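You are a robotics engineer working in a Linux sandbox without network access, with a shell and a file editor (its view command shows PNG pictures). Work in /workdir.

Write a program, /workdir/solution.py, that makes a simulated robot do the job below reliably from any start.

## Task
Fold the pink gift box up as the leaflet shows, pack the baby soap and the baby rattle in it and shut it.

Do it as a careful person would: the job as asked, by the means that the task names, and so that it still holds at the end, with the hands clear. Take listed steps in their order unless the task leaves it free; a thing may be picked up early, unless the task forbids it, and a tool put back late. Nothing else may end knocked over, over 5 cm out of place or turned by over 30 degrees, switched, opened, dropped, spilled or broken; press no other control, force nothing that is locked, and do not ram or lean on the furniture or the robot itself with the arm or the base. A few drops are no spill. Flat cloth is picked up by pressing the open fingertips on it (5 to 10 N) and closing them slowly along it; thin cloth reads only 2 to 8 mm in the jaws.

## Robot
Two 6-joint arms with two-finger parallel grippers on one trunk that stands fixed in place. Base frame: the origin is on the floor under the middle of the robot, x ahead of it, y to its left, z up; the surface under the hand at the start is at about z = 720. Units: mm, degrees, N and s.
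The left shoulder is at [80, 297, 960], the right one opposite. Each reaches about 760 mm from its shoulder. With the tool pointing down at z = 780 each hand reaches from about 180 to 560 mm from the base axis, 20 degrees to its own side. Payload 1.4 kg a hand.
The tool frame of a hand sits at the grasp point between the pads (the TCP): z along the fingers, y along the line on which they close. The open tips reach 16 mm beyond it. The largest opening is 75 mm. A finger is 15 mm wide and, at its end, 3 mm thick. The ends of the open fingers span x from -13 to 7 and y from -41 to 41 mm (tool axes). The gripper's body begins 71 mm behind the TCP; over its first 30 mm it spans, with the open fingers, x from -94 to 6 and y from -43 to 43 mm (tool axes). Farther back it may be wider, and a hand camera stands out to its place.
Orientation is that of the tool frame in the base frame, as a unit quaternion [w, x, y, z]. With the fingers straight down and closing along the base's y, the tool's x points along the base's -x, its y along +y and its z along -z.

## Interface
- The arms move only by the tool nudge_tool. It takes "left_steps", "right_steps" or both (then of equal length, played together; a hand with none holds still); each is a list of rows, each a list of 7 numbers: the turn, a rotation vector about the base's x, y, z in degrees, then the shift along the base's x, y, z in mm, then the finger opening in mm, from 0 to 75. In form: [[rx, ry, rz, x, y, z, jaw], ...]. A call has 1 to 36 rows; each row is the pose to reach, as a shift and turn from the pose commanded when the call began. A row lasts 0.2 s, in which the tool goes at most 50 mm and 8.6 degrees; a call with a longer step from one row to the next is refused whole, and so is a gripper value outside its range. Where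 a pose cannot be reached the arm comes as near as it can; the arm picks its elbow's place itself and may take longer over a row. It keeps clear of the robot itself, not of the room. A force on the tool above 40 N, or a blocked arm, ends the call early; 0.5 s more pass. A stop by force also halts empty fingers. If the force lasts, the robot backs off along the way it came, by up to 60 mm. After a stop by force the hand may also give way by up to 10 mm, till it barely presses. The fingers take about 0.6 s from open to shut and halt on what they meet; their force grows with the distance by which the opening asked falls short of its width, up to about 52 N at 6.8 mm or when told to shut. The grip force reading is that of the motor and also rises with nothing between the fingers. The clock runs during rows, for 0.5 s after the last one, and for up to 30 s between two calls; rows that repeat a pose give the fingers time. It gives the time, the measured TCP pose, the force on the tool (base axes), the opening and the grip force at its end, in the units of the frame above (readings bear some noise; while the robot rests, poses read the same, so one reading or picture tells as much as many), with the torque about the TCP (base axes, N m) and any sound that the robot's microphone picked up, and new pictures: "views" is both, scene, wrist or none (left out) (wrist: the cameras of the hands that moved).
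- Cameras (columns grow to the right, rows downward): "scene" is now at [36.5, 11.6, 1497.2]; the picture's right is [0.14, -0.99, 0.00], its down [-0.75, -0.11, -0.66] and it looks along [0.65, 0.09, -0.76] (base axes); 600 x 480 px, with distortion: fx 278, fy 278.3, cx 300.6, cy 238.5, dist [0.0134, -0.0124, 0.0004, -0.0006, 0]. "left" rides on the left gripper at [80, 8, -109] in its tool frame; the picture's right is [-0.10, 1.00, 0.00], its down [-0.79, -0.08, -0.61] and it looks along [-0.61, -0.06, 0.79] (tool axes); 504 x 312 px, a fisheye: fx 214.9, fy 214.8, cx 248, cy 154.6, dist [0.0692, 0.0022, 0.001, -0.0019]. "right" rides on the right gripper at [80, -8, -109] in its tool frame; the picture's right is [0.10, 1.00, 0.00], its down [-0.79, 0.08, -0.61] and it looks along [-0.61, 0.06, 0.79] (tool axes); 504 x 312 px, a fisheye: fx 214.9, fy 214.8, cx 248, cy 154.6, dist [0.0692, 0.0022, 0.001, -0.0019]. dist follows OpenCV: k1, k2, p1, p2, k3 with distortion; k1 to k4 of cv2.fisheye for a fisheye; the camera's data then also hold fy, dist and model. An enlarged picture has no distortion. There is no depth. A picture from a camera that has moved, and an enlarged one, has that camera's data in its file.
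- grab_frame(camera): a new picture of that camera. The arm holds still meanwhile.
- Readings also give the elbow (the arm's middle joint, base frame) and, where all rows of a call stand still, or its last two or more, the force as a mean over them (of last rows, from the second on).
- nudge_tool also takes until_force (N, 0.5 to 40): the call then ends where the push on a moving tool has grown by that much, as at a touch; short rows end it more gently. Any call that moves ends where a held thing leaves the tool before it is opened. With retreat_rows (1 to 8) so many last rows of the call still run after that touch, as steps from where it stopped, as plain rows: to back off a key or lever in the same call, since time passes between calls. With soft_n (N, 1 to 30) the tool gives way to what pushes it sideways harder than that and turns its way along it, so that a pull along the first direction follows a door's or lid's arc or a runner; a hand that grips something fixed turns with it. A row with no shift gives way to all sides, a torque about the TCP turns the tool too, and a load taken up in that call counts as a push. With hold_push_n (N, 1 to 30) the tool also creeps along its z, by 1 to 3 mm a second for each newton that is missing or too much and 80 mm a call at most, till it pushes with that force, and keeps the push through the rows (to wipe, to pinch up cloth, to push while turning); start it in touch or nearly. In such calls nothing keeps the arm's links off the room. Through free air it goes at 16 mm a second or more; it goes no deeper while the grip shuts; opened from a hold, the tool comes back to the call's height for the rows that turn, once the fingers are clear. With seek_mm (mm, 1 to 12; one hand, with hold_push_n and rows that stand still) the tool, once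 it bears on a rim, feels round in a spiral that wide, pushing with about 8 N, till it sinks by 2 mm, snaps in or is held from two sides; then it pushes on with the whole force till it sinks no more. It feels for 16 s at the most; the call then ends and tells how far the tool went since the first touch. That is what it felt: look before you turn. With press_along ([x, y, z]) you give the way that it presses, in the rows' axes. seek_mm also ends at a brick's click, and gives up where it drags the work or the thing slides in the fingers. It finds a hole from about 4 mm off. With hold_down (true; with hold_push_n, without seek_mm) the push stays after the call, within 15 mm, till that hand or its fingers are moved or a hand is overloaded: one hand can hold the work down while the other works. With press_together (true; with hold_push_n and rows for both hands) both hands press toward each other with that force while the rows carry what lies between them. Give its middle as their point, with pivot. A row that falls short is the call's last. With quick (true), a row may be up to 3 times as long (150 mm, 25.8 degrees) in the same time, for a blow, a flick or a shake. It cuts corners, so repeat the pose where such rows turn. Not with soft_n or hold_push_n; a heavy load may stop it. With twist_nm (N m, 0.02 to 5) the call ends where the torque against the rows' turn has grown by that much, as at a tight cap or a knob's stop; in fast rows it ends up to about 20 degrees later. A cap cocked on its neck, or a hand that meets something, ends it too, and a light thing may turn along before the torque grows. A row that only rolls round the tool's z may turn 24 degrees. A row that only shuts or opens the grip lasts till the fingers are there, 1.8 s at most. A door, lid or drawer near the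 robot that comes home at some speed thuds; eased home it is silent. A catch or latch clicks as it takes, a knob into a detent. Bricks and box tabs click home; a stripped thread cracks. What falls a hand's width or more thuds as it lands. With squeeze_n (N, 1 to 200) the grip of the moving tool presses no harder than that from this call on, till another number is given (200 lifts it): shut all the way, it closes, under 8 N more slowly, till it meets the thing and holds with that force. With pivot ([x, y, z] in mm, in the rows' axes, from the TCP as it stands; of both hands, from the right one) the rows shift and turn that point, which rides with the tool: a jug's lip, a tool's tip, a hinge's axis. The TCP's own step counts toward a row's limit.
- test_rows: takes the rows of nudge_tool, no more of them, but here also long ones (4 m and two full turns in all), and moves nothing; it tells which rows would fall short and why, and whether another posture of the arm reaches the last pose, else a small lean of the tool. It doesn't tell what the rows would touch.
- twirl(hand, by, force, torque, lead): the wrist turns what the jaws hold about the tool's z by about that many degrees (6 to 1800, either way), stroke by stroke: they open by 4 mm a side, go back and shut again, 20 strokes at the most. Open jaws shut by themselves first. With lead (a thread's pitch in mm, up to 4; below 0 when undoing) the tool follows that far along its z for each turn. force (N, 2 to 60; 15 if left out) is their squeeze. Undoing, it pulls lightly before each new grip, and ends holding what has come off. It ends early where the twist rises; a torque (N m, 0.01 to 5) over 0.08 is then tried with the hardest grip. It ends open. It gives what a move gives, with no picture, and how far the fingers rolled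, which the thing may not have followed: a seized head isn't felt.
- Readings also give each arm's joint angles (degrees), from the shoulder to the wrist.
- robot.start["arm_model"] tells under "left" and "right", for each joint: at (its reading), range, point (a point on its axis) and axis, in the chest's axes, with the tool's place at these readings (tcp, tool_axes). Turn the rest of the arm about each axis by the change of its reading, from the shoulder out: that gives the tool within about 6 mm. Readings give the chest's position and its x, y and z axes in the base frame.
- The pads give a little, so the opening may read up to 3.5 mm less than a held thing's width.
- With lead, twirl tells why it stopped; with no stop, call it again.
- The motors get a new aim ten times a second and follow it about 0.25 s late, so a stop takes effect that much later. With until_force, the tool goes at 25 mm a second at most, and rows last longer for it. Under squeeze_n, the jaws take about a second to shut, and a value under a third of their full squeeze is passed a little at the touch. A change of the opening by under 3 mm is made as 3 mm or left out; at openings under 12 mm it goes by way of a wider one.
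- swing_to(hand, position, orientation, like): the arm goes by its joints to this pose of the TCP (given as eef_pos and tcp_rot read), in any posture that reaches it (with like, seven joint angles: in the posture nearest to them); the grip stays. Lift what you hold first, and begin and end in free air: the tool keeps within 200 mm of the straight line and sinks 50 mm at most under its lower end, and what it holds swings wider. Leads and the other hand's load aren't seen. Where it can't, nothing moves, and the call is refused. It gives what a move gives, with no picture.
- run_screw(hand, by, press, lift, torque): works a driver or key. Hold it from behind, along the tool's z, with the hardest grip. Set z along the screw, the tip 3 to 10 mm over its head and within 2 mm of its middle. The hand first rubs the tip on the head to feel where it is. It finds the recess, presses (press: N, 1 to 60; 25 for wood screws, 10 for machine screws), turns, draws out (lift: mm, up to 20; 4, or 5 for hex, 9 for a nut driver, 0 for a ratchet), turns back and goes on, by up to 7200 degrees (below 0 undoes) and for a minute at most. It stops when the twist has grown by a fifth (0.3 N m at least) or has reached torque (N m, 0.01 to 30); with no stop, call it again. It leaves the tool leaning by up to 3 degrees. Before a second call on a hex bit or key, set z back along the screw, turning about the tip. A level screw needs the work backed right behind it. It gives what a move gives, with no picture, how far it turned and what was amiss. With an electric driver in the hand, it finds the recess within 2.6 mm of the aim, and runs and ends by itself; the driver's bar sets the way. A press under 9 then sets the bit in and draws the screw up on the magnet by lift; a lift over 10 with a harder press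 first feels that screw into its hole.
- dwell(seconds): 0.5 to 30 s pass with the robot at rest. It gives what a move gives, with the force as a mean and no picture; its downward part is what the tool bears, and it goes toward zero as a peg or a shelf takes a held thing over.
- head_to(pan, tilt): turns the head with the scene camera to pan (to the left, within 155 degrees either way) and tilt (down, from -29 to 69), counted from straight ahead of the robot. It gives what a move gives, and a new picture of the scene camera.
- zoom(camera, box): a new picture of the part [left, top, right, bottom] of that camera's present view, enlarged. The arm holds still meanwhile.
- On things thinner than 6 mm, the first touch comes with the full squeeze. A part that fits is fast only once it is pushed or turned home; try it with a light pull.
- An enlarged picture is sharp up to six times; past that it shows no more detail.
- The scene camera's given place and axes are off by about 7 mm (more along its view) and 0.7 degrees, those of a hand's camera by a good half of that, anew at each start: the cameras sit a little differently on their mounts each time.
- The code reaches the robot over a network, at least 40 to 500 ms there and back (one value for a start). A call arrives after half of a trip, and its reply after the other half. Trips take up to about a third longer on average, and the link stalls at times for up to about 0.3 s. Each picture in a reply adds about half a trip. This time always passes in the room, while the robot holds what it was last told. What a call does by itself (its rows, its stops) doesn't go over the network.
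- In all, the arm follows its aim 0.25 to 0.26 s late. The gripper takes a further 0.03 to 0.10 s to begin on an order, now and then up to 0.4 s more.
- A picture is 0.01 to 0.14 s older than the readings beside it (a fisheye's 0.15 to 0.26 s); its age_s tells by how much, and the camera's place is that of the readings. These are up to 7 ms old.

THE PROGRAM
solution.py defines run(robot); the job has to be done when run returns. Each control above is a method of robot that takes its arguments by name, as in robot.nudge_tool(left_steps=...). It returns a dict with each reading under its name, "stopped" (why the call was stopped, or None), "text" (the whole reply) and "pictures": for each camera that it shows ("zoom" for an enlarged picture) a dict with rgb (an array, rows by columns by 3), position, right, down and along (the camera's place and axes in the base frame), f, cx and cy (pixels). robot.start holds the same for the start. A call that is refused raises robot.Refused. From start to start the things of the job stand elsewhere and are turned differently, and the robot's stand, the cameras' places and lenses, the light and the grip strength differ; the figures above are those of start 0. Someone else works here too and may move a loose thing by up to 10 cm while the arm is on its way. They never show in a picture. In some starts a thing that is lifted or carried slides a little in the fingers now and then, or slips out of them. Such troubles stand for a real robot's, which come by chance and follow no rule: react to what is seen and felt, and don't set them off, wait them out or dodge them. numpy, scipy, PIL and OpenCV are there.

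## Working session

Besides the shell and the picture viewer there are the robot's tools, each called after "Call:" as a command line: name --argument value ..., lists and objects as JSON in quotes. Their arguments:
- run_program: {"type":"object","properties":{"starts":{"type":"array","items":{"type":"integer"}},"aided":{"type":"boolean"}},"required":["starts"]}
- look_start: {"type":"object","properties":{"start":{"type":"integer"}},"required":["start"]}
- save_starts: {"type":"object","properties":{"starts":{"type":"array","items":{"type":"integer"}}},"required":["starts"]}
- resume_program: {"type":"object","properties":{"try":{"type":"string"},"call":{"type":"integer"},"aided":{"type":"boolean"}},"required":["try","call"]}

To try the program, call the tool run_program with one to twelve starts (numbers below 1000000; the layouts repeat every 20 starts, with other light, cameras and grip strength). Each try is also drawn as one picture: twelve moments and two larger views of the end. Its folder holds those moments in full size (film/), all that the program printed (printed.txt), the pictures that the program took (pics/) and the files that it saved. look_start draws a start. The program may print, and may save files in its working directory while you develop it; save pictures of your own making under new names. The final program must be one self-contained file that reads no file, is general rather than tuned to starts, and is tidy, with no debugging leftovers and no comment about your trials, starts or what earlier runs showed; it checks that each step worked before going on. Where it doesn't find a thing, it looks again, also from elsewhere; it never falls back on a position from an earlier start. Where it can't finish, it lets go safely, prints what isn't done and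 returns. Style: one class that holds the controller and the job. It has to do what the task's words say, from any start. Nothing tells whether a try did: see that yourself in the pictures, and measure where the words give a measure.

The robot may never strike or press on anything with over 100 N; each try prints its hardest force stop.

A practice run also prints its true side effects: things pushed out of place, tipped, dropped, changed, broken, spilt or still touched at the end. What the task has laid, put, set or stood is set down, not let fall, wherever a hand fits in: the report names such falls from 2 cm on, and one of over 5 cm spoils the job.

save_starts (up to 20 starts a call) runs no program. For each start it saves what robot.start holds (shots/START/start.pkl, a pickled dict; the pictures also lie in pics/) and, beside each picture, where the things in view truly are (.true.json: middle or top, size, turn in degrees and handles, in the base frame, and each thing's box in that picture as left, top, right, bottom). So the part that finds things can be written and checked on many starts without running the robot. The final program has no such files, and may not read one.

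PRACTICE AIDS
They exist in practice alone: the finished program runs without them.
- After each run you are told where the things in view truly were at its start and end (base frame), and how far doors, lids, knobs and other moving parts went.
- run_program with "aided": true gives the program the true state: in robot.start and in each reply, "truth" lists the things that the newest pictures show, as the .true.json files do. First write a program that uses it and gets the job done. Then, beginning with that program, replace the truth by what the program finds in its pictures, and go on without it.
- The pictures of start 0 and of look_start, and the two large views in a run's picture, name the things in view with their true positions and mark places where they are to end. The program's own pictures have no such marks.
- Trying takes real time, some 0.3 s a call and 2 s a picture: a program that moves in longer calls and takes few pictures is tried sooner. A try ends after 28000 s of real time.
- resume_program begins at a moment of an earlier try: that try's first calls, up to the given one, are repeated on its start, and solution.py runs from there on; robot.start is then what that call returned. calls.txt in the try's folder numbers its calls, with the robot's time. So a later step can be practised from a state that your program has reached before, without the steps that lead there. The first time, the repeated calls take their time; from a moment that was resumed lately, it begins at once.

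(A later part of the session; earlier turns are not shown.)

Call:
run_program --starts '[140,141,142,143,144,145,146,147,148,149,150,151]'

```text
start 140: the program ran to its end; ended at 1435 s after 830 calls; force stops 0; side effects: none; picture: runs/070_start140/film.png
truly, at the start (base frame, mm): pink gift box middle [429.0, 115.0, 721.0], turned 178.0 degrees; baby soap middle [547.0, 313.0, 729.0], turned 113.0 degrees; pink gift box inside top [429.0, 113.0, 723.0], turned 178.0 degrees; baby rattle middle [533.0, -309.0, 729.0], turned 130.0 degrees; pink gift box right lid wing middle [321.0, -66.0, 721.0], turned to 0.0 degrees (shut 90.0, open 0.0); pink gift box lid middle [423.0, -66.0, 721.0], turned to -0.0 degrees (shut 90.0, open 0.0); pink gift box lid flap middle [420.0, -149.0, 721.0], turned to 0.0 degrees (shut 90.0, open 0.0); pink gift box right back ear middle [313.0, 26.0, 721.0], turned to 0.0 degrees (shut 90.0, open 0.0); pink gift box back wall middle [426.0, 22.0, 721.0], turned to -0.0 degrees (shut 90.0, open 0.0); pink gift box left lid wing middle [524.0, -72.0, 721.0], turned to 0.0 degrees (shut 90.0, open 0.0); pink gift box right side middle [316.0, 119.0, 721.0], turned to -0.0 degrees (shut 90.0, open 0.0); pink gift box left back ear middle [539.0, 19.0, 721.0], turned to 0.0 degrees (shut 90.0, open 0.0); pink gift box inner wall middle [434.0, 268.0, 721.0], turned to -0.0 degrees (shut 90.0, open 0.0); pink gift box left side middle [542.0, 112.0, 721.0], turned to -0.0 degrees (shut 90.0, open 0.0); pink gift box right front ear middle [319.0, 211.0, 721.0], turned to -0.0 degrees (shut 90.0, open 0.0); pink gift box wall top middle [433.0, 238.0, 721.0], turned to -0.0 degrees (shut 90.0, open 0.0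)
truly, at the end (base frame, mm): pink gift box middle [376.0, 42.0, 721.0], turned -180.0 degrees; pink gift box wall top middle [376.0, 105.0, 774.0], turned to 93.8 degrees (shut 90.0, open 0.0); pink gift box front wall middle [376.0, 108.0, 748.0], turned to 89.5 degrees (shut 90.0, open 0.0); pink gift box inner wall middle [376.0, 101.0, 748.0], turned to 85.4 degrees (shut 90.0, open 0.0); pink gift box lid flap middle [376.0, 97.0, 750.0], turned to 86.1 degrees (shut 90.0, open 0.0); cabinet top panel middle [334.0, -765.0, 740.0], turned -94.0 degrees; screwdriver middle [680.0, -419.0, 731.0], turned 84.0 degrees; pink gift box right side middle [291.0, 41.0, 748.0], turned to 91.3 degrees (shut 90.0, open 0.0); pink gift box right lid wing middle [295.0, 37.0, 753.0], turned to 92.1 degrees (shut 90.0, open 0.0); pink gift box lid middle [377.0, 35.0, 773.0], turned to 93.6 degrees (shut 90.0, open 0.0); pink gift box right back ear middle [320.0, -22.0, 747.0], turned to 89.5 degrees (shut 90.0, open 0.0); pink gift box back wall middle [377.0, -26.0, 748.0], turned to 87.7 degrees (shut 90.0, open 0.0)
truly, parts that move: pink gift box right lid wing turns from 90 (shut) to 0 (open) degrees: 0 at the start, 0 to 158.1 on the way, 92.1 at the end; pink gift box lid turns from 90 (shut) to 0 (open) degrees: -0 at the start, -0.1 to 93.6 on the way, 93.6 at the end; pink gift box lid flap turns from 90 (shut) to 0 (open) degrees: 0 at the start, 0 to 108.9 on the way, 86.1 at the end; pink gift box right back ear turns from 90 (shut) to 0 (open) degrees: 0 at the start, -61.6 to 168.2 on the way, 89.5 at the end; pink gift box back wall turns from 90 (shut) to 0 (open) degrees: -0 at the start, -1 to 90.5 on the way, 87.7 at the end; pink gift box left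 lid wing turns from 90 (shut) to 0 (open) degrees: 0 at the start, 0 to 163.5 on the way, 95.2 at the end; pink gift box right side turns from 90 (shut) to 0 (open) degrees: -0 at the start, -0 to 155.7 on the way, 91.3 at the end; pink gift box left back ear turns from 90 (shut) to 0 (open) degrees: 0 at the start, -50.3 to 156.8 on the way, 89.5 at the end
The box is folded, packed and shut.

start 141: the program ran to its end; ended at 1544 s after 854 calls; force stops 0; side effects: none; picture: runs/070_start141/film.png
truly, at the start (base frame, mm): pink gift box middle [366.0, -107.0, 721.0], turned 146.0 degrees; baby soap middle [492.0, 147.0, 729.0], turned -176.0 degrees; pink gift box inside top [365.0, -109.0, 723.0], turned 146.0 degrees; baby rattle middle [459.0, -365.0, 729.0], turned -48.0 degrees; pink gift box left back ear middle [408.0, -247.0, 721.0], turned to 0.0 degrees (shut 90.0, open 0.0); right pink door pivot pin middle [458.0, 649.0, 866.0], slid to -0.0 (shut 0.0, open 8.0); pink gift box left lid wing middle [347.0, -317.0, 721.0], turned to 0.0 degrees (shut 90.0, open 0.0); pink gift box back wall middle [314.0, -184.0, 721.0], turned to -0.0 degrees (shut 90.0, open 0.0); pink gift box left side middle [460.0, -170.0, 721.0], turned to -0.0 degrees (shut 90.0, open 0.0); pink gift box lid middle [265.0, -257.0, 721.0], turned to -0.0 degrees (shut 90.0, open 0.0); pink gift box lid flap middle [218.0, -326.0, 721.0], turned to 0.0 degrees (shut 90.0, open 0.0); pink gift box left front ear middle [511.0, -94.0, 721.0], turned to -0.0 degrees (shut 90.0, open 0.0); pink gift box right back ear middle [221.0, -121.0, 721.0], turned to 0.0 degrees (shut 90.0, open 0.0); pink gift box right lid wing middle [179.0, -203.0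, 721.0], turned to 0.0 degrees (shut 90.0, open 0.0); pink gift box front wall middle [418.0, -30.0, 721.0], turned to -0.0 degrees (shut 90.0, open 0.0); pink gift box right side middle [272.0, -44.0, 721.0], turned to -0.0 degrees (shut 90.0, open 0.0)
truly, at the end (base frame, mm): pink gift box middle [380.0, 32.0, 721.0], turned 178.0 degrees; pink gift box wall top middle [382.0, 96.0, 774.0], turned to 93.3 degrees (shut 90.0, open 0.0); screwdriver middle [630.0, -519.0, 731.0], turned 84.0 degrees; pink gift box front wall middle [382.0, 99.0, 748.0], turned to 89.5 degrees (shut 90.0, open 0.0); pink gift box inner wall middle [382.0, 92.0, 748.0], turned to 85.9 degrees (shut 90.0, open 0.0); pink gift box lid flap middle [382.0, 87.0, 750.0], turned to 86.2 degrees (shut 90.0, open 0.0); screwdriver middle [668.0, 401.0, 733.0], turned 42.0 degrees; pink gift box right side middle [294.0, 35.0, 748.0], turned to 91.2 degrees (shut 90.0, open 0.0); pink gift box right lid wing middle [298.0, 30.0, 753.0], turned to 90.3 degrees (shut 90.0, open 0.0); loose right pink cabinet door middle [642.0, 677.0, 855.0], turned 132.0 degrees; pink gift box lid middle [380.0, 25.0, 773.0], turned to 93.6 degrees (shut 90.0, open 0.0); pink gift box right back ear middle [321.0, -29.0, 747.0], turned to 89.5 degrees (shut 90.0, open 0.0); pink gift box back wall middle [378.0, -35.0, 748.0], turned to 87.7 degrees (shut 90.0, open 0.0)
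truly, parts that move: pink gift box left back ear turns from 90 (shut) to 0 (open) degrees: 0 at the start, -65.4 to 158.6 on the way, 89.5 at the end; right pink door pivot pin slides from 0 (shut) to 8 (open) mm: -0 at the start, -0 to -0 on the way, -0 at the end; pink gift box left lid wing turns from 90 (shut) to 0 (open) degrees: 0 at the start, 0 to 159 on the way, 92.5 at the end; pink gift box back wall turns from 90 (shut) to 0 (open) degrees: -0 at the start, -1.1 to 90.5 on the way, 87.7 at the end; pink gift box left side turns from 90 (shut) to 0 (open) degrees: -0 at the start, -0 to 156.9 on the way, 89.7 at the end; pink gift box lid turns from 90 (shut) to 0 (open) degrees: -0 at the start, -0.1 to 93.6 on the way, 93.6 at the end; pink gift box lid flap turns from 90 (shut) to 0 (open) degrees: 0 at the start, 0 to 113.8 on the way, 86.2 at the end; pink gift box left front ear turns from 90 (shut) to 0 (open) degrees: -0 at the start, -65.4 to 164.6 on the way, 89.6 at the end
The box is folded, packed and shut.

start 142: the program ran to its end; ended at 1515 s after 818 calls; force stops 0; side effects: none; picture: runs/070_start142/film.png
truly, at the start (base frame, mm): pink gift box middle [329.0, 20.0, 721.0], turned 140.0 degrees; baby soap middle [467.0, 253.0, 729.0], turned -118.0 degrees; pink gift box inside top [328.0, 19.0, 723.0], turned 140.0 degrees; baby rattle middle [515.0, -290.0, 729.0], turned -117.0 degrees; pink gift box left lid wing middle [289.0, -186.0, 721.0], turned to 0.0 degrees (shut 90.0, open 0.0); pink gift box right front ear middle [301.0, 164.0, 721.0], turned to -0.0 degrees (shut 90.0, open 0.0); pink gift box lid flap middle [159.0, -183.0, 721.0], turned to 0.0 degrees (shut 90.0, open 0.0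); screwdriver middle [630.0, -469.0, 731.0], turned 84.0 degrees; cabinet top panel middle [284.0, -815.0, 740.0], turned -94.0 degrees; pink gift box lid middle [213.0, -119.0, 721.0], turned to -0.0 degrees (shut 90.0, open 0.0); pink gift box left back ear middle [356.0, -123.0, 721.0], turned to 0.0 degrees (shut 90.0, open 0.0)
truly, at the end (base frame, mm): pink gift box middle [377.0, 34.0, 721.0], turned -180.0 degrees; pink gift box wall top middle [377.0, 97.0, 775.0], turned to 84.8 degrees (shut 90.0, open 0.0); screwdriver middle [630.0, -469.0, 731.0], turned 84.0 degrees; pink gift box right front ear middle [320.0, 97.0, 747.0], turned to 89.6 degrees (shut 90.0, open 0.0); pink gift box front wall middle [377.0, 101.0, 748.0], turned to 89.5 degrees (shut 90.0, open 0.0); pink gift box inner wall middle [377.0, 94.0, 749.0], turned to 94.4 degrees (shut 90.0, open 0.0); pink gift box lid flap middle [377.0, 89.0, 750.0], turned to 86.4 degrees (shut 90.0, open 0.0); screwdriver middle [668.0, 451.0, 733.0], turned 42.0 degrees; pink gift box right side middle [291.0, 33.0, 748.0], turned to 91.2 degrees (shut 90.0, open 0.0); pink gift box right lid wing middle [296.0, 29.0, 754.0], turned to 91.0 degrees (shut 90.0, open 0.0); pink gift box lid middle [377.0, 27.0, 773.0], turned to 93.3 degrees (shut 90.0, open 0.0); cabinet top panel middle [284.0, -815.0, 740.0], turned -94.0 degrees; pink gift box right back ear middle [321.0, -30.0, 747.0], turned to 89.5 degrees (shut 90.0, open 0.0); pink gift box back wall middle [378.0, -34.0, 748.0], turned to 87.7 degrees (shut 90.0, open 0.0)
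truly, parts that move: pink gift box left lid wing turns from 90 (shut) to 0 (open) degrees: 0 at the start, 0 to 161 on the way, 93.3 at the end; pink gift box right front ear turns from 90 (shut) to 0 (open) degrees: -0 at the start, -71.4 to 172 on the way, 89.6 at the end; pink gift box lid flap turns from 90 (shut) to 0 (open) degrees: 0 at the start, 0 to 113.3 on the way, 86.4 at the end; pink gift box lid turns from 90 (shut) to 0 (open) degrees: -0 at the start, -0.1 to 93.4 on the way, 93.3 at the end; pink gift box left back ear turns from 90 (shut) to 0 (open) degrees: 0 at the start, -45.4 to 159.1 on the way, 89.5 at the end; pink gift box inner wall turns from 90 (shut) to 0 (open) degrees: -0 at the start, -0 to 110.1 on the way, 94.4 at the end; pink gift box wall top turns from 90 (shut) to 0 (open) degrees: -0 at the start, -0.1 to 97.4 on the way, 84.8 at the end; pink gift box right side turns from 90 (shut) to 0 (open) degrees: -0 at the start, -0 to 158.7 on the way, 91.2 at the end
The box is folded, packed and shut.

start 143: the program ran to its end; ended at 1601 s after 759 calls; force stops 0; side effects: none; picture: runs/070_start143/film.png
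truly, at the start (base frame, mm): pink gift box middle [440.0, 99.0, 721.0], turned -179.0 degrees; baby soap middle [569.0, 346.0, 729.0], turned -48.0 degrees; pink gift box inside top [440.0, 97.0, 723.0], turned -179.0 degrees; baby rattle middle [534.0, -269.0, 729.0], turned -54.0 degrees; pink gift box right lid wing middle [340.0, -87.0, 721.0], turned to 0.0 degrees (shut 90.0, open 0.0); pink gift box right back ear middle [328.0, 5.0, 721.0], turned to 0.0 degrees (shut 90.0, open 0.0); pink gift box lid middle [442.0, -82.0, 721.0], turned to -0.0 degrees (shut 90.0, open 0.0); pink gift box back wall middle [441.0, 6.0, 721.0], turned to -0.0 degrees (shut 90.0, open 0.0); pink gift box lid flap middle [443.0, -166.0, 721.0], turned to 0.0 degrees (shut 90.0, open 0.0); pink gift box right side middle [326.0, 97.0, 721.0], turned to -0.0 degrees (shut 90.0, open 0.0); pink gift box left lid wing middle [544.0, -84.0, 721.0], turned to 0.0 degrees (shut 90.0, open 0.0); pink gift box left back ear middle [554.0, 8.0, 721.0], turned to 0.0 degrees (shut 90.0, open 0.0); pink gift box right front ear middle [325.0, 190.0, 721.0], turned to -0.0 degrees (shut 90.0, open 0.0); pink gift box left side middle [553.0, 100.0, 721.0], turned to -0.0 degrees (shut 90.0, open 0.0); pink gift box front wall middle [438.0, 192.0, 721.0], turned to -0.0 degrees (shut 90.0, open 0.0); pink gift box wall top middle [438.0, 222.0, 721.0], turned to -0.0 degrees (shut 90.0, open 0.0)
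truly, at the end (base frame, mm): pink gift box middle [377.0, 36.0, 721.0], turned -180.0 degrees; cabinet top panel middle [334.0, -715.0, 740.0], turned -94.0 degrees; pink gift box wall top middle [377.0, 99.0, 774.0], turned to 92.0 degrees (shut 90.0, open 0.0); pink gift box right front ear middle [320.0, 99.0, 747.0], turned to 89.6 degrees (shut 90.0, open 0.0); pink gift box front wall middle [377.0, 103.0, 748.0], turned to 89.5 degrees (shut 90.0, open 0.0); pink gift box inner wall middle [377.0, 95.0, 748.0], turned to 87.3 degrees (shut 90.0, open 0.0); pink gift box lid flap middle [377.0, 91.0, 749.0], turned to 85.7 degrees (shut 90.0, open 0.0); screwdriver middle [680.0, -369.0, 731.0], turned 84.0 degrees; pink gift box right side middle [291.0, 36.0, 748.0], turned to 91.3 degrees (shut 90.0, open 0.0); pink gift box right lid wing middle [295.0, 31.0, 753.0], turned to 92.4 degrees (shut 90.0, open 0.0); pink gift box lid middle [377.0, 29.0, 773.0], turned to 94.0 degrees (shut 90.0, open 0.0); pink gift box right back ear middle [320.0, -28.0, 747.0], turned to 89.5 degrees (shut 90.0, open 0.0); pink gift box back wall middle [377.0, -32.0, 748.0], turned to 87.7 degrees (shut 90.0, open 0.0)
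truly, parts that move: pink gift box right lid wing turns from 90 (shut) to 0 (open) degrees: 0 at the start, 0 to 158 on the way, 92.4 at the end; pink gift box right back ear turns from 90 (shut) to 0 (open) degrees: 0 at the start, -67.5 to 167 on the way, 89.5 at the end; pink gift box lid turns from 90 (shut) to 0 (open) degrees: -0 at the start, -0.1 to 94 on the way, 94 at the end; pink gift box back wall turns from 90 (shut) to 0 (open) degrees: -0 at the start, -1.1 to 90.5 on the way, 87.7 at the end; pink gift box lid flap turns from 90 (shut) to 0 (open) degrees: 0 at the start, 0 to 110.7 on the way, 85.7 at the end; pink gift box right side turns from 90 (shut) to 0 (open) degrees: -0 at the start, -0 to 157.6 on the way, 91.3 at the end; pink gift box left lid wing turns from 90 (shut) to 0 (open) degrees: 0 at the start, 0 to 163.6 on the way, 95.7 at the end; pink gift box left back ear turns from 90 (shut) to 0 (open) degrees: 0 at the start, -58.2 to 159.2 on the way, 89.5 at the end
The box is folded, packed and shut.

start 144: the program ran to its end; ended at 1382 s after 837 calls; force stops 0; side effects: none; picture: runs/070_start144/film.png
truly, at the start (base frame, mm): pink gift box middle [277.0, -57.0, 721.0], turned 143.0 degrees; baby soap middle [494.0, 169.0, 729.0], turned 52.0 degrees; pink gift box inside top [276.0, -58.0, 723.0], turned 143.0 degrees; baby rattle middle [413.0, -407.0, 729.0], turned 72.0 degrees; right pink door handle screw middle [441.0, 633.0, 884.0], turned to 0.0 degrees (shut 0.0, open 720.0); right pink door pivot pin middle [408.0, 649.0, 866.0], slid to -0.0 (shut 0.0, open 8.0); pink gift box left back ear middle [312.0, -199.0, 721.0], turned to 0.0 degrees (shut 90.0, open 0.0); screwdriver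 middle [618.0, 401.0, 733.0], turned 42.0 degrees; pink gift box left lid wing middle [248.0, -265.0, 721.0], turned to 0.0 degrees (shut 90.0, open 0.0); pink gift box left side middle [368.0, -125.0, 721.0], turned to -0.0 degrees (shut 90.0, open 0.0); loose right pink cabinet door middle [592.0, 677.0, 855.0], turned 132.0 degrees; pink gift box back wall middle [221.0, -132.0, 721.0], turned to -0.0 degrees (shut 90.0, open 0.0); pink gift box lid middle [168.0, -202.0, 721.0], turned to -0.0 degrees (shut 90.0, open 0.0); pink gift box lid flap middle [118.0, -269.0, 721.0], turned to 0.0 degrees (shut 90.0, open 0.0); pink gift box left front ear middle [423.0, -51.0, 721.0], turned to -0.0 degrees (shut 90.0, open 0.0); gift box leaflet middle [626.0, -252.0, 853.0], turned -98.0 degrees
truly, at the end (base frame, mm): pink gift box middle [375.0, 37.0, 721.0], turned 180.0 degrees; screwdriver middle [580.0, -519.0, 731.0], turned 84.0 degrees; screwdriver middle [618.0, 401.0, 733.0], turned 42.0 degrees; pink gift box wall top middle [376.0, 100.0, 775.0], turned to 78.8 degrees (shut 90.0, open 0.0); pink gift box right front ear middle [319.0, 100.0, 748.0], turned to 89.6 degrees (shut 90.0, open 0.0); pink gift box front wall middle [376.0, 103.0, 748.0], turned to 89.6 degrees (shut 90.0, open 0.0); pink gift box inner wall middle [376.0, 96.0, 750.0], turned to 100.3 degrees (shut 90.0, open 0.0); pink gift box lid flap middle [376.0, 92.0, 750.0], turned to 86.3 degrees (shut 90.0, open 0.0); gift box leaflet middle [626.0, -252.0, 853.0], turned -98.0 degrees; loose right pink cabinet door middle [592.0, 677.0, 855.0], turned 132.0 degrees; pink gift box right side middle [289.0, 37.0, 748.0], turned to 90.3 degrees (shut 90.0, open 0.0); pink gift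 box right lid wing middle [294.0, 33.0, 753.0], turned to 93.1 degrees (shut 90.0, open 0.0); pink gift box lid middle [375.0, 30.0, 773.0], turned to 93.5 degrees (shut 90.0, open 0.0); pink gift box right back ear middle [318.0, -26.0, 748.0], turned to 89.5 degrees (shut 90.0, open 0.0); pink gift box back wall middle [375.0, -31.0, 748.0], turned to 87.7 degrees (shut 90.0, open 0.0)
truly, parts that move: right pink door handle screw turns from 0 (shut) to 720 (open) degrees: 0 at the start, 0 to 0 on the way, 0 at the end; right pink door pivot pin slides from 0 (shut) to 8 (open) mm: -0 at the start, -0 to -0 on the way, -0 at the end; pink gift box left back ear turns from 90 (shut) to 0 (open) degrees: 0 at the start, -67.7 to 163.2 on the way, 89.5 at the end; pink gift box left lid wing turns from 90 (shut) to 0 (open) degrees: 0 at the start, 0 to 158 on the way, 91.8 at the end; pink gift box left side turns from 90 (shut) to 0 (open) degrees: -0 at the start, -0.1 to 157.7 on the way, 89.5 at the end; pink gift box back wall turns from 90 (shut) to 0 (open) degrees: -0 at the start, -1.2 to 90.5 on the way, 87.7 at the end; pink gift box lid turns from 90 (shut) to 0 (open) degrees: -0 at the start, -0.2 to 93.5 on the way, 93.5 at the end; pink gift box lid flap turns from 90 (shut) to 0 (open) degrees: 0 at the start, 0 to 113.9 on the way, 86.3 at the end
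The box is folded, packed and shut.

start 145: the program ran to its end; ended at 1436 s after 855 calls; force stops 0; side effects: none; picture: runs/070_start145/film.png
truly, at the start (base frame, mm): pink gift box middle [320.0, 15.0, 721.0], turned 177.0 degrees; baby soap middle [537.0, 290.0, 729.0], turned -20.0 degrees; pink gift box inside top [320.0, 13.0, 723.0], turned 177.0 degrees; baby rattle middle [499.0, -276.0, 729.0], turned -74.0 degrees; right pink door pivot pin middle [458.0, 749.0, 866.0], slid to -0.0 (shut 0.0, open 8.0); cabinet top panel middle [284.0, -765.0, 740.0], turned -94.0 degrees; screwdriver middle [630.0, -419.0, 731.0], turned 84.0 degrees; pink gift box lid flap middle [308.0, -250.0, 721.0], turned to 0.0 degrees (shut 90.0, open 0.0); screwdriver middle [668.0, 501.0, 733.0], turned 42.0 degrees; loose right pink cabinet door middle [642.0, 777.0, 855.0], turned 132.0 degrees; pink gift box left lid wing middle [413.0, -174.0, 721.0], turned to 0.0 degrees (shut 90.0, open 0.0); pink gift box lid middle [312.0, -166.0, 721.0], turned to -0.0 degrees (shut 90.0, open 0.0); pink gift box inner wall middle [327.0, 167.0, 721.0], turned to -0.0 degrees (shut 90.0, open 0.0); pink gift box right lid wing middle [210.0, -165.0, 721.0], turned to 0.0 degrees (shut 90.0, open 0.0); pink gift box wall top middle [326.0, 138.0, 721.0], turned to -0.0 degrees (shut 90.0, open 0.0)
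truly, at the end (base frame, mm): pink gift box middle [382.0, 38.0, 721.0], turned 179.0 degrees; screwdriver middle [630.0, -419.0, 731.0], turned 84.0 degrees; pink gift box wall top middle [383.0, 102.0, 775.0], turned to 87.3 degrees (shut 90.0, open 0.0); pink gift box front wall middle [383.0, 105.0, 748.0], turned to 89.5 degrees (shut 90.0, open 0.0); pink gift box inner wall middle [383.0, 98.0, 749.0], turned to 91.9 degrees (shut 90.0, open 0.0); pink gift box lid flap middle [383.0, 93.0, 749.0], turned to 85.8 degrees (shut 90.0, open 0.0); cabinet top panel middle [284.0, -765.0, 740.0], turned -94.0 degrees; screwdriver middle [668.0, 501.0, 733.0], turned 42.0 degrees; pink gift box right side middle [296.0, 40.0, 748.0], turned to 91.3 degrees (shut 90.0, open 0.0); pink gift box right lid wing middle [300.0, 35.0, 753.0], turned to 90.2 degrees (shut 90.0, open 0.0); pink gift box lid middle [382.0, 31.0, 773.0], turned to 94.0 degrees (shut 90.0, open 0.0); pink gift box right back ear middle [324.0, -24.0, 747.0], turned to 89.5 degrees (shut 90.0, open 0.0); pink gift box back wall middle [381.0, -30.0, 748.0], turned to 87.7 degrees (shut 90.0, open 0.0)
truly, parts that move: right pink door pivot pin slides from 0 (shut) to 8 (open) mm: -0 at the start, -0 to -0 on the way, -0 at the end; pink gift box lid flap turns from 90 (shut) to 0 (open) degrees: 0 at the start, 0 to 111.2 on the way, 85.8 at the end; pink gift box left lid wing turns from 90 (shut) to 0 (open) degrees: 0 at the start, 0 to 161.8 on the way, 94.1 at the end; pink gift box lid turns from 90 (shut) to 0 (open) degrees: -0 at the start, -0.2 to 94 on the way, 94 at the end; pink gift box inner wall turns from 90 (shut) to 0 (open) degrees: -0 at the start, -0 to 111.9 on the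 way, 91.9 at the end; pink gift box right lid wing turns from 90 (shut) to 0 (open) degrees: 0 at the start, 0 to 154.8 on the way, 90.2 at the end; pink gift box wall top turns from 90 (shut) to 0 (open) degrees: -0 at the start, -0.1 to 96.7 on the way, 87.3 at the end; pink gift box front wall turns from 90 (shut) to 0 (open) degrees: -0 at the start, -0 to 90.6 on the way, 89.5 at the end
The box is folded, packed and shut.

start 146: the program ran to its end; ended at 1557 s after 823 calls; force stops 1, the hardest at 40 N; side effects: none; picture: runs/070_start146/film.png
truly, at the start (base frame, mm): pink gift box middle [310.0, -97.0, 721.0], turned 147.0 degrees; baby soap middle [534.0, 178.0, 729.0], turned -88.0 degrees; pink gift box inside top [309.0, -99.0, 723.0], turned 147.0 degrees; baby rattle middle [501.0, -343.0, 729.0], turned 97.0 degrees; right pink door pivot pin middle [458.0, 650.0, 866.0], slid to -0.0 (shut 0.0, open 8.0); pink gift box lid flap middle [165.0, -319.0, 721.0], turned to 0.0 degrees (shut 90.0, open 0.0); screwdriver middle [668.0, 401.0, 733.0], turned 42.0 degrees; pink gift box left lid wing middle [294.0, -307.0, 721.0], turned to 0.0 degrees (shut 90.0, open 0.0); loose right pink cabinet door middle [642.0, 677.0, 855.0], turned 132.0 degrees; pink gift box lid middle [211.0, -249.0, 721.0], turned to -0.0 degrees (shut 90.0, open 0.0); pink gift box left back ear middle [354.0, -236.0, 721.0], turned to 0.0 degrees (shut 90.0, open 0.0); loose left teal cabinet door middle [694.0, 660.0, 750.0], turned 117.0 degrees; pink gift box back wall middle [259.0, -175.0, 721.0], turned to -0.0 degrees (shut 90.0, open 0.0); loose right teal cabinet door middle [711.0, 687.0, 776.0], turned 116.0 degrees; cabinet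 top panel middle [284.0, -865.0, 740.0], turned -94.0 degrees; loose left pink cabinet door middle [736.0, 690.0, 802.0], turned 117.0 degrees
truly, at the end (base frame, mm): pink gift box middle [384.0, 38.0, 721.0], turned -180.0 degrees; screwdriver middle [630.0, -518.0, 731.0], turned 84.0 degrees; pink gift box wall top middle [384.0, 101.0, 774.0], turned to 93.0 degrees (shut 90.0, open 0.0); pink gift box front wall middle [384.0, 105.0, 748.0], turned to 89.5 degrees (shut 90.0, open 0.0); pink gift box inner wall middle [384.0, 98.0, 748.0], turned to 86.2 degrees (shut 90.0, open 0.0); pink gift box lid flap middle [384.0, 93.0, 749.0], turned to 85.9 degrees (shut 90.0, open 0.0); screwdriver middle [668.0, 401.0, 733.0], turned 42.0 degrees; pink gift box right side middle [298.0, 38.0, 748.0], turned to 91.1 degrees (shut 90.0, open 0.0); pink gift box right lid wing middle [302.0, 33.0, 753.0], turned to 91.6 degrees (shut 90.0, open 0.0); pink gift box lid middle [384.0, 31.0, 773.0], turned to 93.8 degrees (shut 90.0, open 0.0); loose right pink cabinet door middle [642.0, 677.0, 855.0], turned 132.0 degrees; pink gift box right back ear middle [327.0, -26.0, 747.0], turned to 89.5 degrees (shut 90.0, open 0.0); pink gift box back wall middle [384.0, -30.0, 748.0], turned to 87.7 degrees (shut 90.0, open 0.0)
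truly, parts that move: right pink door pivot pin slides from 0 (shut) to 8 (open) mm: -0 at the start, -0 to -0 on the way, -0 at the end; pink gift box lid flap turns from 90 (shut) to 0 (open) degrees: 0 at the start, 0 to 118.8 on the way, 85.9 at the end; pink gift box left lid wing turns from 90 (shut) to 0 (open) degrees: 0 at the start, 0 to 162 on the way, 94.4 at the end; pink gift box lid turns from 90 (shut) to 0 (open) degrees: -0 at the start, -0.1 to 93.8 on the way, 93.8 at the end; pink gift box left back ear turns from 90 (shut) to 0 (open) degrees: 0 at the start, -61.5 to 158.2 on the way, 89.5 at the end; pink gift box back wall turns from 90 (shut) to 0 (open) degrees: -0 at the start, -1 to 90.5 on the way, 87.7 at the end; pink gift box right front ear turns from 90 (shut) to 0 (open) degrees: -0 at the start, -66.1 to 172 on the way, 89.6 at the end; pink gift box left side turns from 90 (shut) to 0 (open) degrees: -0 at the start, -0 to 155.8 on the way, 89.7 at the end
Trouble in the step "lay out the blank": stopped in row 6 (right hand): the force on the tool passed its limit at 40 N (the readings are from after the stop); the commanded pose is now the measured one
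The box is folded, packed and shut.

start 147: the program ran to its end; ended at 1571 s after 838 calls; force stops 0; side effects: none; picture: runs/070_start147/film.png
truly, at the start (base frame, mm): pink gift box middle [302.0, 32.0, 721.0], turned -158.0 degrees; baby soap middle [493.0, 285.0, 729.0], turned -11.0 degrees; pink gift box inside top [302.0, 30.0, 723.0], turned -158.0 degrees; baby rattle middle [470.0, -316.0, 729.0], turned -69.0 degrees; right pink door pivot pin middle [408.0, 749.0, 866.0], slid to -0.0 (shut 0.0, open 8.0); screwdriver middle [618.0, 501.0, 733.0], turned 42.0 degrees; loose right pink cabinet door middle [592.0, 777.0, 855.0], turned 132.0 degrees; screwdriver middle [580.0, -419.0, 731.0], turned 84.0 degrees; pink gift box lid flap middle [400.0, -214.0, 721.0], turned to 0.0 degrees (shut 90.0, open 0.0); pink gift box right lid wing middle [276.0, -177.0, 721.0], turned to 0.0 degrees (shut 90.0, open 0.0); cabinet top panel middle [234.0, -765.0, 740.0], turned -94.0 degrees; pink gift box inner wall middle [245.0, 174.0, 721.0], turned to -0.0 degrees (shut 90.0, open 0.0); pink gift box left front ear middle [372.0, 160.0, 721.0], turned to -0.0 degrees (shut 90.0, open 0.0); pink gift box lid middle [369.0, -136.0, 721.0], turned to -0.0 degrees (shut 90.0, open 0.0); loose left teal cabinet door middle [644.0, 760.0, 750.0], turned 117.0 degrees; pink gift box wall top middle [256.0, 146.0, 721.0], turned to -0.0 degrees (shut 90.0, open 0.0)
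truly, at the end (base frame, mm): pink gift box middle [378.0, 39.0, 721.0], turned 180.0 degrees; screwdriver middle [580.0, -419.0, 731.0], turned 84.0 degrees; pink gift box wall top middle [378.0, 102.0, 775.0], turned to 82.2 degrees (shut 90.0, open 0.0); pink gift box right front ear middle [321.0, 102.0, 748.0], turned to 89.6 degrees (shut 90.0, open 0.0); pink gift box front wall middle [378.0, 106.0, 748.0], turned to 89.5 degrees (shut 90.0, open 0.0); screwdriver middle [618.0, 501.0, 733.0], turned 42.0 degrees; pink gift box inner wall middle [378.0, 99.0, 749.0], turned to 96.9 degrees (shut 90.0, open 0.0); pink gift box lid flap middle [378.0, 94.0, 750.0], turned to 86.4 degrees (shut 90.0, open 0.0); cabinet top panel middle [234.0, -765.0, 740.0], turned -94.0 degrees; pink gift box right side middle [291.0, 39.0, 748.0], turned to 89.5 degrees (shut 90.0, open 0.0); pink gift box right lid wing middle [296.0, 35.0, 754.0], turned to 89.8 degrees (shut 90.0, open 0.0); pink gift box lid middle [378.0, 32.0, 773.0], turned to 93.4 degrees (shut 90.0, open 0.0); pink gift box right back ear middle [321.0, -24.0, 748.0], turned to 89.6 degrees (shut 90.0, open 0.0); pink gift box back wall middle [378.0, -29.0, 748.0], turned to 87.7 degrees (shut 90.0, open 0.0)
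truly, parts that move: right pink door pivot pin slides from 0 (shut) to 8 (open) mm: -0 at the start, -0 to -0 on the way, -0 at the end; pink gift box lid flap turns from 90 (shut) to 0 (open) degrees: 0 at the start, 0 to 112.8 on the way, 86.4 at the end; pink gift box right lid wing turns from 90 (shut) to 0 (open) degrees: 0 at the start, 0 to 153.4 on the way, 89.8 at the end; pink gift box inner wall turns from 90 (shut) to 0 (open) degrees: -0 at the start, -0 to 105.5 on the way, 96.9 at the end; pink gift box left front ear turns from 90 (shut) to 0 (open) degrees: -0 at the start, -70.2 to 160.8 on the way, 89.6 at the end; pink gift box lid turns from 90 (shut) to 0 (open) degrees: -0 at the start, -0.2 to 93.4 on the way, 93.4 at the end; pink gift box wall top turns from 90 (shut) to 0 (open) degrees: -0 at the start, -0.1 to 93 on the way, 82.2 at the end; pink gift box front wall turns from 90 (shut) to 0 (open) degrees: -0 at the start, -0.1 to 90.5 on the way, 89.5 at the end
The box is folded, packed and shut.

start 148: the program ran to its end; ended at 1369 s after 820 calls; force stops 0; side effects: none; picture: runs/070_start148/film.png
truly, at the start (base frame, mm): pink gift box middle [301.0, 37.0, 721.0], turned 159.0 degrees; baby soap middle [496.0, 259.0, 729.0], turned 179.0 degrees; pink gift box inside top [300.0, 36.0, 723.0], turned 159.0 degrees; baby rattle middle [519.0, -275.0, 729.0], turned 177.0 degrees; pink gift box left back ear middle [374.0, -89.0, 721.0], turned to 0.0 degrees (shut 90.0, open 0.0); pink gift box left lid wing middle [330.0, -171.0, 721.0], turned to 0.0 degrees (shut 90.0, open 0.0); pink gift box back wall middle [268.0, -50.0, 721.0], turned to -0.0 degrees (shut 90.0, open 0.0); pink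 gift box lid middle [236.0, -132.0, 721.0], turned to -0.0 degrees (shut 90.0, open 0.0); pink gift box left side middle [407.0, -3.0, 721.0], turned to -0.0 degrees (shut 90.0, open 0.0); pink gift box lid flap middle [207.0, -210.0, 721.0], turned to 0.0 degrees (shut 90.0, open 0.0); pink gift box right lid wing middle [140.0, -99.0, 721.0], turned to 0.0 degrees (shut 90.0, open 0.0); pink gift box right back ear middle [162.0, -9.0, 721.0], turned to 0.0 degrees (shut 90.0, open 0.0); pink gift box right side middle [195.0, 77.0, 721.0], turned to -0.0 degrees (shut 90.0, open 0.0); pink gift box left front ear middle [440.0, 83.0, 721.0], turned to -0.0 degrees (shut 90.0, open 0.0); pink gift box front wall middle [334.0, 124.0, 721.0], turned to -0.0 degrees (shut 90.0, open 0.0); pink gift box wall top middle [345.0, 152.0, 721.0], turned to -0.0 degrees (shut 90.0, open 0.0)
truly, at the end (base frame, mm): pink gift box middle [372.0, 35.0, 721.0], turned 180.0 degrees; screwdriver middle [580.0, -418.0, 731.0], turned 84.0 degrees; pink gift box wall top middle [372.0, 98.0, 774.0], turned to 92.8 degrees (shut 90.0, open 0.0); pink gift box right front ear middle [315.0, 98.0, 748.0], turned to 89.6 degrees (shut 90.0, open 0.0); pink gift box front wall middle [372.0, 102.0, 748.0], turned to 89.5 degrees (shut 90.0, open 0.0); screwdriver middle [618.0, 501.0, 733.0], turned 42.0 degrees; pink gift box inner wall middle [372.0, 95.0, 748.0], turned to 86.4 degrees (shut 90.0, open 0.0); pink gift box lid flap middle [372.0, 90.0, 751.0], turned to 86.6 degrees (shut 90.0, open 0.0); cabinet top panel middle [234.0, -765.0, 740.0], turned -94.0 degrees; pink gift box right side middle [285.0, 35.0, 748.0], turned to 90.5 degrees (shut 90.0, open 0.0); pink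 gift box right lid wing middle [290.0, 31.0, 754.0], turned to 89.3 degrees (shut 90.0, open 0.0); pink gift box lid middle [372.0, 28.0, 774.0], turned to 93.2 degrees (shut 90.0, open 0.0); pink gift box right back ear middle [315.0, -29.0, 748.0], turned to 89.5 degrees (shut 90.0, open 0.0); pink gift box back wall middle [372.0, -33.0, 748.0], turned to 87.7 degrees (shut 90.0, open 0.0)
truly, parts that move: pink gift box left back ear turns from 90 (shut) to 0 (open) degrees: 0 at the start, -53 to 162.8 on the way, 89.5 at the end; pink gift box left lid wing turns from 90 (shut) to 0 (open) degrees: 0 at the start, 0 to 160.4 on the way, 93.3 at the end; pink gift box back wall turns from 90 (shut) to 0 (open) degrees: -0 at the start, -1.1 to 90.5 on the way, 87.7 at the end; pink gift box lid turns from 90 (shut) to 0 (open) degrees: -0 at the start, -0.1 to 93.2 on the way, 93.2 at the end; pink gift box left side turns from 90 (shut) to 0 (open) degrees: -0 at the start, -0 to 153.2 on the way, 89.9 at the end; pink gift box lid flap turns from 90 (shut) to 0 (open) degrees: 0 at the start, 0 to 114.7 on the way, 86.6 at the end; pink gift box right lid wing turns from 90 (shut) to 0 (open) degrees: 0 at the start, 0 to 153 on the way, 89.3 at the end; pink gift box right back ear turns from 90 (shut) to 0 (open) degrees: 0 at the start, -66.9 to 163.6 on the way, 89.5 at the end
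The box is folded, packed and shut.

start 149: the program ran to its end; ended at 1693 s after 829 calls; force stops 0; side effects: none; picture: runs/070_start149/film.png
truly, at the start (base frame, mm): pink gift box middle [388.0, 127.0, 721.0], turned 155.0 degrees; baby soap middle [602.0, 291.0, 729.0], turned -119.0 degrees; pink gift box inside top [388.0, 126.0, 723.0], turned 155.0 degrees; baby rattle middle [578.0, -238.0, 729.0], turned 117.0 degrees; pink gift box right front ear middle [325.0, 259.0, 721.0], turned to -0.0 degrees (shut 90.0, open 0.0); cabinet top panel middle [334.0, -715.0, 740.0], turned -94.0 degrees; pink gift box lid flap middle [276.0, -112.0, 721.0], turned to 0.0 degrees (shut 90.0, open 0.0); pink gift box inner wall middle [453.0, 265.0, 721.0], turned to -0.0 degrees (shut 90.0, open 0.0); pink gift box right side middle [286.0, 175.0, 721.0], turned to -0.0 degrees (shut 90.0, open 0.0); pink gift box wall top middle [441.0, 239.0, 721.0], turned to -0.0 degrees (shut 90.0, open 0.0); screwdriver middle [680.0, -369.0, 731.0], turned 84.0 degrees; pink gift box front wall middle [428.0, 212.0, 721.0], turned to -0.0 degrees (shut 90.0, open 0.0); pink gift box left lid wing middle [402.0, -83.0, 721.0], turned to 0.0 degrees (shut 90.0, open 0.0)
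truly, at the end (base frame, mm): pink gift box middle [385.0, 35.0, 721.0], turned 178.0 degrees; cabinet top panel middle [334.0, -715.0, 740.0], turned -94.0 degrees; pink gift box wall top middle [387.0, 98.0, 774.0], turned to 91.6 degrees (shut 90.0, open 0.0); pink gift box right front ear middle [330.0, 100.0, 747.0], turned to 89.6 degrees (shut 90.0, open 0.0); pink gift box front wall middle [387.0, 102.0, 748.0], turned to 89.5 degrees (shut 90.0, open 0.0); pink gift box inner wall middle [387.0, 95.0, 748.0], turned to 87.7 degrees (shut 90.0, open 0.0); pink gift box lid flap middle [387.0, 90.0, 750.0], turned to 86.4 degrees (shut 90.0, open 0.0); screwdriver middle [680.0, -369.0, 731.0], turned 84.0 degrees; pink gift box right side middle [299.0, 38.0, 748.0], turned to 91.3 degrees (shut 90.0, open 0.0); pink gift box right lid wing middle [303.0, 33.0, 754.0], turned to 89.6 degrees (shut 90.0, open 0.0); pink gift box lid middle [385.0, 28.0, 773.0], turned to 93.4 degrees (shut 90.0, open 0.0); pink gift box right back ear middle [326.0, -27.0, 747.0], turned to 89.5 degrees (shut 90.0, open 0.0); pink gift box back wall middle [383.0, -33.0, 748.0], turned to 87.7 degrees (shut 90.0, open 0.0)
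truly, parts that move: pink gift box right front ear turns from 90 (shut) to 0 (open) degrees: -0 at the start, -69.8 to 171.8 on the way, 89.6 at the end; pink gift box lid flap turns from 90 (shut) to 0 (open) degrees: 0 at the start, 0 to 113.7 on the way, 86.4 at the end; pink gift box inner wall turns from 90 (shut) to 0 (open) degrees: -0 at the start, -0 to 110.1 on the way, 87.7 at the end; pink gift box right side turns from 90 (shut) to 0 (open) degrees: -0 at the start, -0 to 158.3 on the way, 91.3 at the end; pink gift box wall top turns from 90 (shut) to 0 (open) degrees: -0 at the start, -0.1 to 96.9 on the way, 91.6 at the end; pink gift box front wall turns from 90 (shut) to 0 (open) degrees: -0 at the start, -0 to 90.6 on the way, 89.5 at the end; pink gift box left lid wing turns from 90 (shut) to 0 (open) degrees: 0 at the start, 0 to 162.4 on the way, 94.6 at the end; pink gift box right back ear turns from 90 (shut) to 0 (open) degrees: 0 at the start, -69.7 to 168.2 on the way, 89.5 at the end
The box is folded, packed and shut.

start 150: the program ran to its end; ended at 1413 s after 832 calls; force stops 0; side effects: none; picture: runs/070_start150/film.png
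truly, at the start (base frame, mm): pink gift box middle [317.0, -33.0, 721.0], turned 154.0 degrees; baby soap middle [483.0, 182.0, 729.0], turned -50.0 degrees; pink gift box inside top [316.0, -34.0, 723.0], turned 154.0 degrees; baby rattle middle [501.0, -366.0, 729.0], turned 30.0 degrees; right pink door handle screw middle [441.0, 633.0, 884.0], turned to 0.0 degrees (shut 0.0, open 720.0); right pink door pivot pin middle [408.0, 649.0, 866.0], slid to -0.0 (shut 0.0, open 8.0); pink gift box back wall middle [276.0, -117.0, 721.0], turned to -0.0 degrees (shut 90.0, open 0.0); pink gift box lid middle [238.0, -196.0, 721.0], turned to -0.0 degrees (shut 90.0, open 0.0); pink gift box left back ear middle [378.0, -165.0, 721.0], turned to 0.0 degrees (shut 90.0, open 0.0); pink gift box left lid wing middle [328.0, -243.0, 721.0], turned to 0.0 degrees (shut 90.0, open 0.0); pink gift box left side middle [418.0, -82.0, 721.0], turned to -0.0 degrees (shut 90.0, open 0.0); pink gift box right back ear middle [175.0, -67.0, 721.0], turned to 0.0 degrees (shut 90.0, open 0.0); pink gift box lid flap middle [201.0, -271.0, 721.0], turned to 0.0 degrees (shut 90.0, open 0.0); pink gift box right lid wing middle [145.0, -154.0, 721.0], turned to 0.0 degrees (shut 90.0, open 0.0); loose right pink cabinet door middle [592.0, 677.0, 855.0], turned 132.0 degrees; pink gift box right side middle [215.0, 17.0, 721.0], turned to -0.0 degrees (shut 90.0, open 0.0)
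truly, at the end (base frame, mm): pink gift box middle [370.0, 37.0, 721.0], turned 179.0 degrees; screwdriver middle [580.0, -519.0, 731.0], turned 84.0 degrees; screwdriver middle [618.0, 401.0, 733.0], turned 42.0 degrees; pink gift box wall top middle [372.0, 100.0, 775.0], turned to 89.8 degrees (shut 90.0, open 0.0); pink gift box right front ear middle [315.0, 101.0, 747.0], turned to 89.6 degrees (shut 90.0, open 0.0); pink gift box front wall middle [372.0, 103.0, 748.0], turned to 89.5 degrees (shut 90.0, open 0.0); pink gift box inner wall middle [372.0, 96.0, 748.0], turned to 89.4 degrees (shut 90.0, open 0.0); pink gift box lid flap middle [372.0, 92.0, 749.0], turned to 86.0 degrees (shut 90.0, open 0.0); loose right pink cabinet door middle [592.0, 677.0, 855.0], turned 132.0 degrees; pink gift box right side middle [285.0, 38.0, 748.0], turned to 91.4 degrees (shut 90.0, open 0.0); pink gift box right lid wing middle [288.0, 34.0, 753.0], turned to 90.0 degrees (shut 90.0, open 0.0); pink gift box lid middle [370.0, 29.0, 773.0], turned to 93.8 degrees (shut 90.0, open 0.0); gift box leaflet middle [674.0, -246.0, 853.0], turned -88.0 degrees; pink gift box right back ear middle [313.0, -26.0, 747.0], turned to 89.5 degrees (shut 90.0, open 0.0); pink gift box back wall middle [369.0, -31.0, 748.0], turned to 87.7 degrees (shut 90.0, open 0.0)
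truly, parts that move: right pink door handle screw turns from 0 (shut) to 720 (open) degrees: 0 at the start, 0 to 0 on the way, 0 at the end; right pink door pivot pin slides from 0 (shut) to 8 (open) mm: -0 at the start, -0 to -0 on the way, -0 at the end; pink gift box back wall turns from 90 (shut) to 0 (open) degrees: -0 at the start, -1.5 to 90.5 on the way, 87.7 at the end; pink gift box lid turns from 90 (shut) to 0 (open) degrees: -0 at the start, -0.3 to 93.8 on the way, 93.8 at the end; pink gift box left back ear turns from 90 (shut) to 0 (open) degrees: 0 at the start, -65.3 to 161 on the way, 89.5 at the end; pink gift box left lid wing turns from 90 (shut) to 0 (open) degrees: 0 at the start, 0 to 162 on the way, 94.1 at the end; pink gift box left side turns from 90 (shut) to 0 (open) degrees: -0 at the start, -0 to 157 on the way, 89.9 at the end; pink gift box right back ear turns from 90 (shut) to 0 (open) degrees: 0 at the start, -68.2 to 172 on the way, 89.5 at the end
The box is folded, packed and shut.

start 151: the program ran to its end; ended at 1513 s after 838 calls; force stops 0; side effects: none; picture: runs/070_start151/film.png
truly, at the start (base frame, mm): pink gift box middle [388.0, -67.0, 721.0], turned -165.0 degrees; baby soap middle [601.0, 162.0, 729.0], turned -83.0 degrees; pink gift box inside top [388.0, -69.0, 723.0], turned -165.0 degrees; baby rattle middle [565.0, -427.0, 729.0], turned 126.0 degrees; pink gift box right back ear middle [303.0, -186.0, 721.0], turned to 0.0 degrees (shut 90.0, open 0.0); pink gift box right lid wing middle [338.0, -272.0, 721.0], turned to 0.0 degrees (shut 90.0, open 0.0); pink gift box back wall middle [412.0, -157.0, 721.0], turned to -0.0 degrees (shut 90.0, open 0.0);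 pink gift box lid middle [436.0, -242.0, 721.0], turned to -0.0 degrees (shut 90.0, open 0.0); pink gift box right side middle [279.0, -97.0, 721.0], turned to -0.0 degrees (shut 90.0, open 0.0); pink gift box lid flap middle [458.0, -322.0, 721.0], turned to 0.0 degrees (shut 90.0, open 0.0); pink gift box left lid wing middle [535.0, -218.0, 721.0], turned to 0.0 degrees (shut 90.0, open 0.0); pink gift box left back ear middle [521.0, -127.0, 721.0], turned to 0.0 degrees (shut 90.0, open 0.0); pink gift box right front ear middle [254.0, -8.0, 721.0], turned to -0.0 degrees (shut 90.0, open 0.0); right pink door pivot pin middle [508.0, 599.0, 866.0], slid to -0.0 (shut 0.0, open 8.0); pink gift box front wall middle [363.0, 23.0, 721.0], turned to -0.0 degrees (shut 90.0, open 0.0); pink gift box left side middle [497.0, -37.0, 721.0], turned to -0.0 degrees (shut 90.0, open 0.0)
truly, at the end (base frame, mm): pink gift box middle [378.0, 38.0, 721.0], turned -179.0 degrees; pink gift box wall top middle [377.0, 102.0, 774.0], turned to 93.1 degrees (shut 90.0, open 0.0); pink gift box front wall middle [377.0, 105.0, 748.0], turned to 89.5 degrees (shut 90.0, open 0.0); pink gift box inner wall middle [377.0, 98.0, 748.0], turned to 86.2 degrees (shut 90.0, open 0.0); pink gift box lid flap middle [377.0, 94.0, 749.0], turned to 86.0 degrees (shut 90.0, open 0.0); screwdriver middle [680.0, -569.0, 731.0], turned 84.0 degrees; pink gift box right side middle [292.0, 37.0, 748.0], turned to 91.3 degrees (shut 90.0, open 0.0); pink gift box right lid wing middle [296.0, 33.0, 753.0], turned to 89.7 degrees (shut 90.0, open 0.0); pink gift box lid middle [378.0, 31.0, 773.0], turned to 93.8 degrees (shut 90.0, open 0.0); pink gift box right back ear middle [322.0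, -26.0, 747.0], turned to 89.5 degrees (shut 90.0, open 0.0); pink gift box back wall middle [379.0, -29.0, 748.0], turned to 87.7 degrees (shut 90.0, open 0.0)
truly, parts that move: pink gift box right back ear turns from 90 (shut) to 0 (open) degrees: 0 at the start, -70.9 to 170.2 on the way, 89.5 at the end; pink gift box right lid wing turns from 90 (shut) to 0 (open) degrees: 0 at the start, 0 to 158.5 on the way, 89.7 at the end; pink gift box back wall turns from 90 (shut) to 0 (open) degrees: -0 at the start, -1.1 to 90.5 on the way, 87.7 at the end; pink gift box lid turns from 90 (shut) to 0 (open) degrees: -0 at the start, -0.1 to 93.8 on the way, 93.8 at the end; pink gift box right side turns from 90 (shut) to 0 (open) degrees: -0 at the start, -0 to 158.7 on the way, 91.3 at the end; pink gift box lid flap turns from 90 (shut) to 0 (open) degrees: 0 at the start, 0 to 115.5 on the way, 86 at the end; pink gift box left lid wing turns from 90 (shut) to 0 (open) degrees: 0 at the start, 0 to 162.3 on the way, 94.8 at the end; pink gift box left back ear turns from 90 (shut) to 0 (open) degrees: 0 at the start, -53.3 to 158.1 on the way, 89.5 at the end
The box is folded, packed and shut.
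```

```bash
cd /workdir && cat dev/ends.py; python3 dev/ends.py 070 pics/e70a.png 140 141 142 143 144 145; python3 dev/ends.py 070 pics/e70b.png 146 147 148 149 150 151
```

```text
"""Montage per start: the box just before shutting, and at the end."""
import sys, glob, os
from PIL import Image, ImageDraw
run, out = sys.argv[1], sys.argv[2]
dirs = sorted(glob.glob(f'/workdir/runs/{run}_start*'))
if len(sys.argv) > 3:
    dirs = [d for d in dirs if d.split('start')[-1] in sys.argv[3:]]
W, H = 330, 264
sheet = Image.new('RGB', (4 * W, H * ((len(dirs) + 1) // 2)))
for k, d in enumerate(dirs):
    pics = sorted(glob.glob(d + '/pics/*.png'), key=lambda p: int(os.path.basename(p).split('_')[0]))
    kinds = [os.path.basename(p).split('_')[1][:-4] for p in pics]
    scenes = [i for i, c in enumerate(kinds) if c == 'scene']
    before, end = pics[scenes[-2] + 1], pics[-1]
    for j, p in enumerate((before, end)):
        im = Image.open(p).convert('RGB').resize((W, H), Image.LANCZOS)
        ImageDraw.Draw(im).text((4, 4), d.split('_')[-1] + ' ' + os.path.basename(p), fill=(0, 0, 255))
        sheet.paste(im, ((2 * (k % 2) + j) * W, (k // 2) * H))
sheet.save(out)
```

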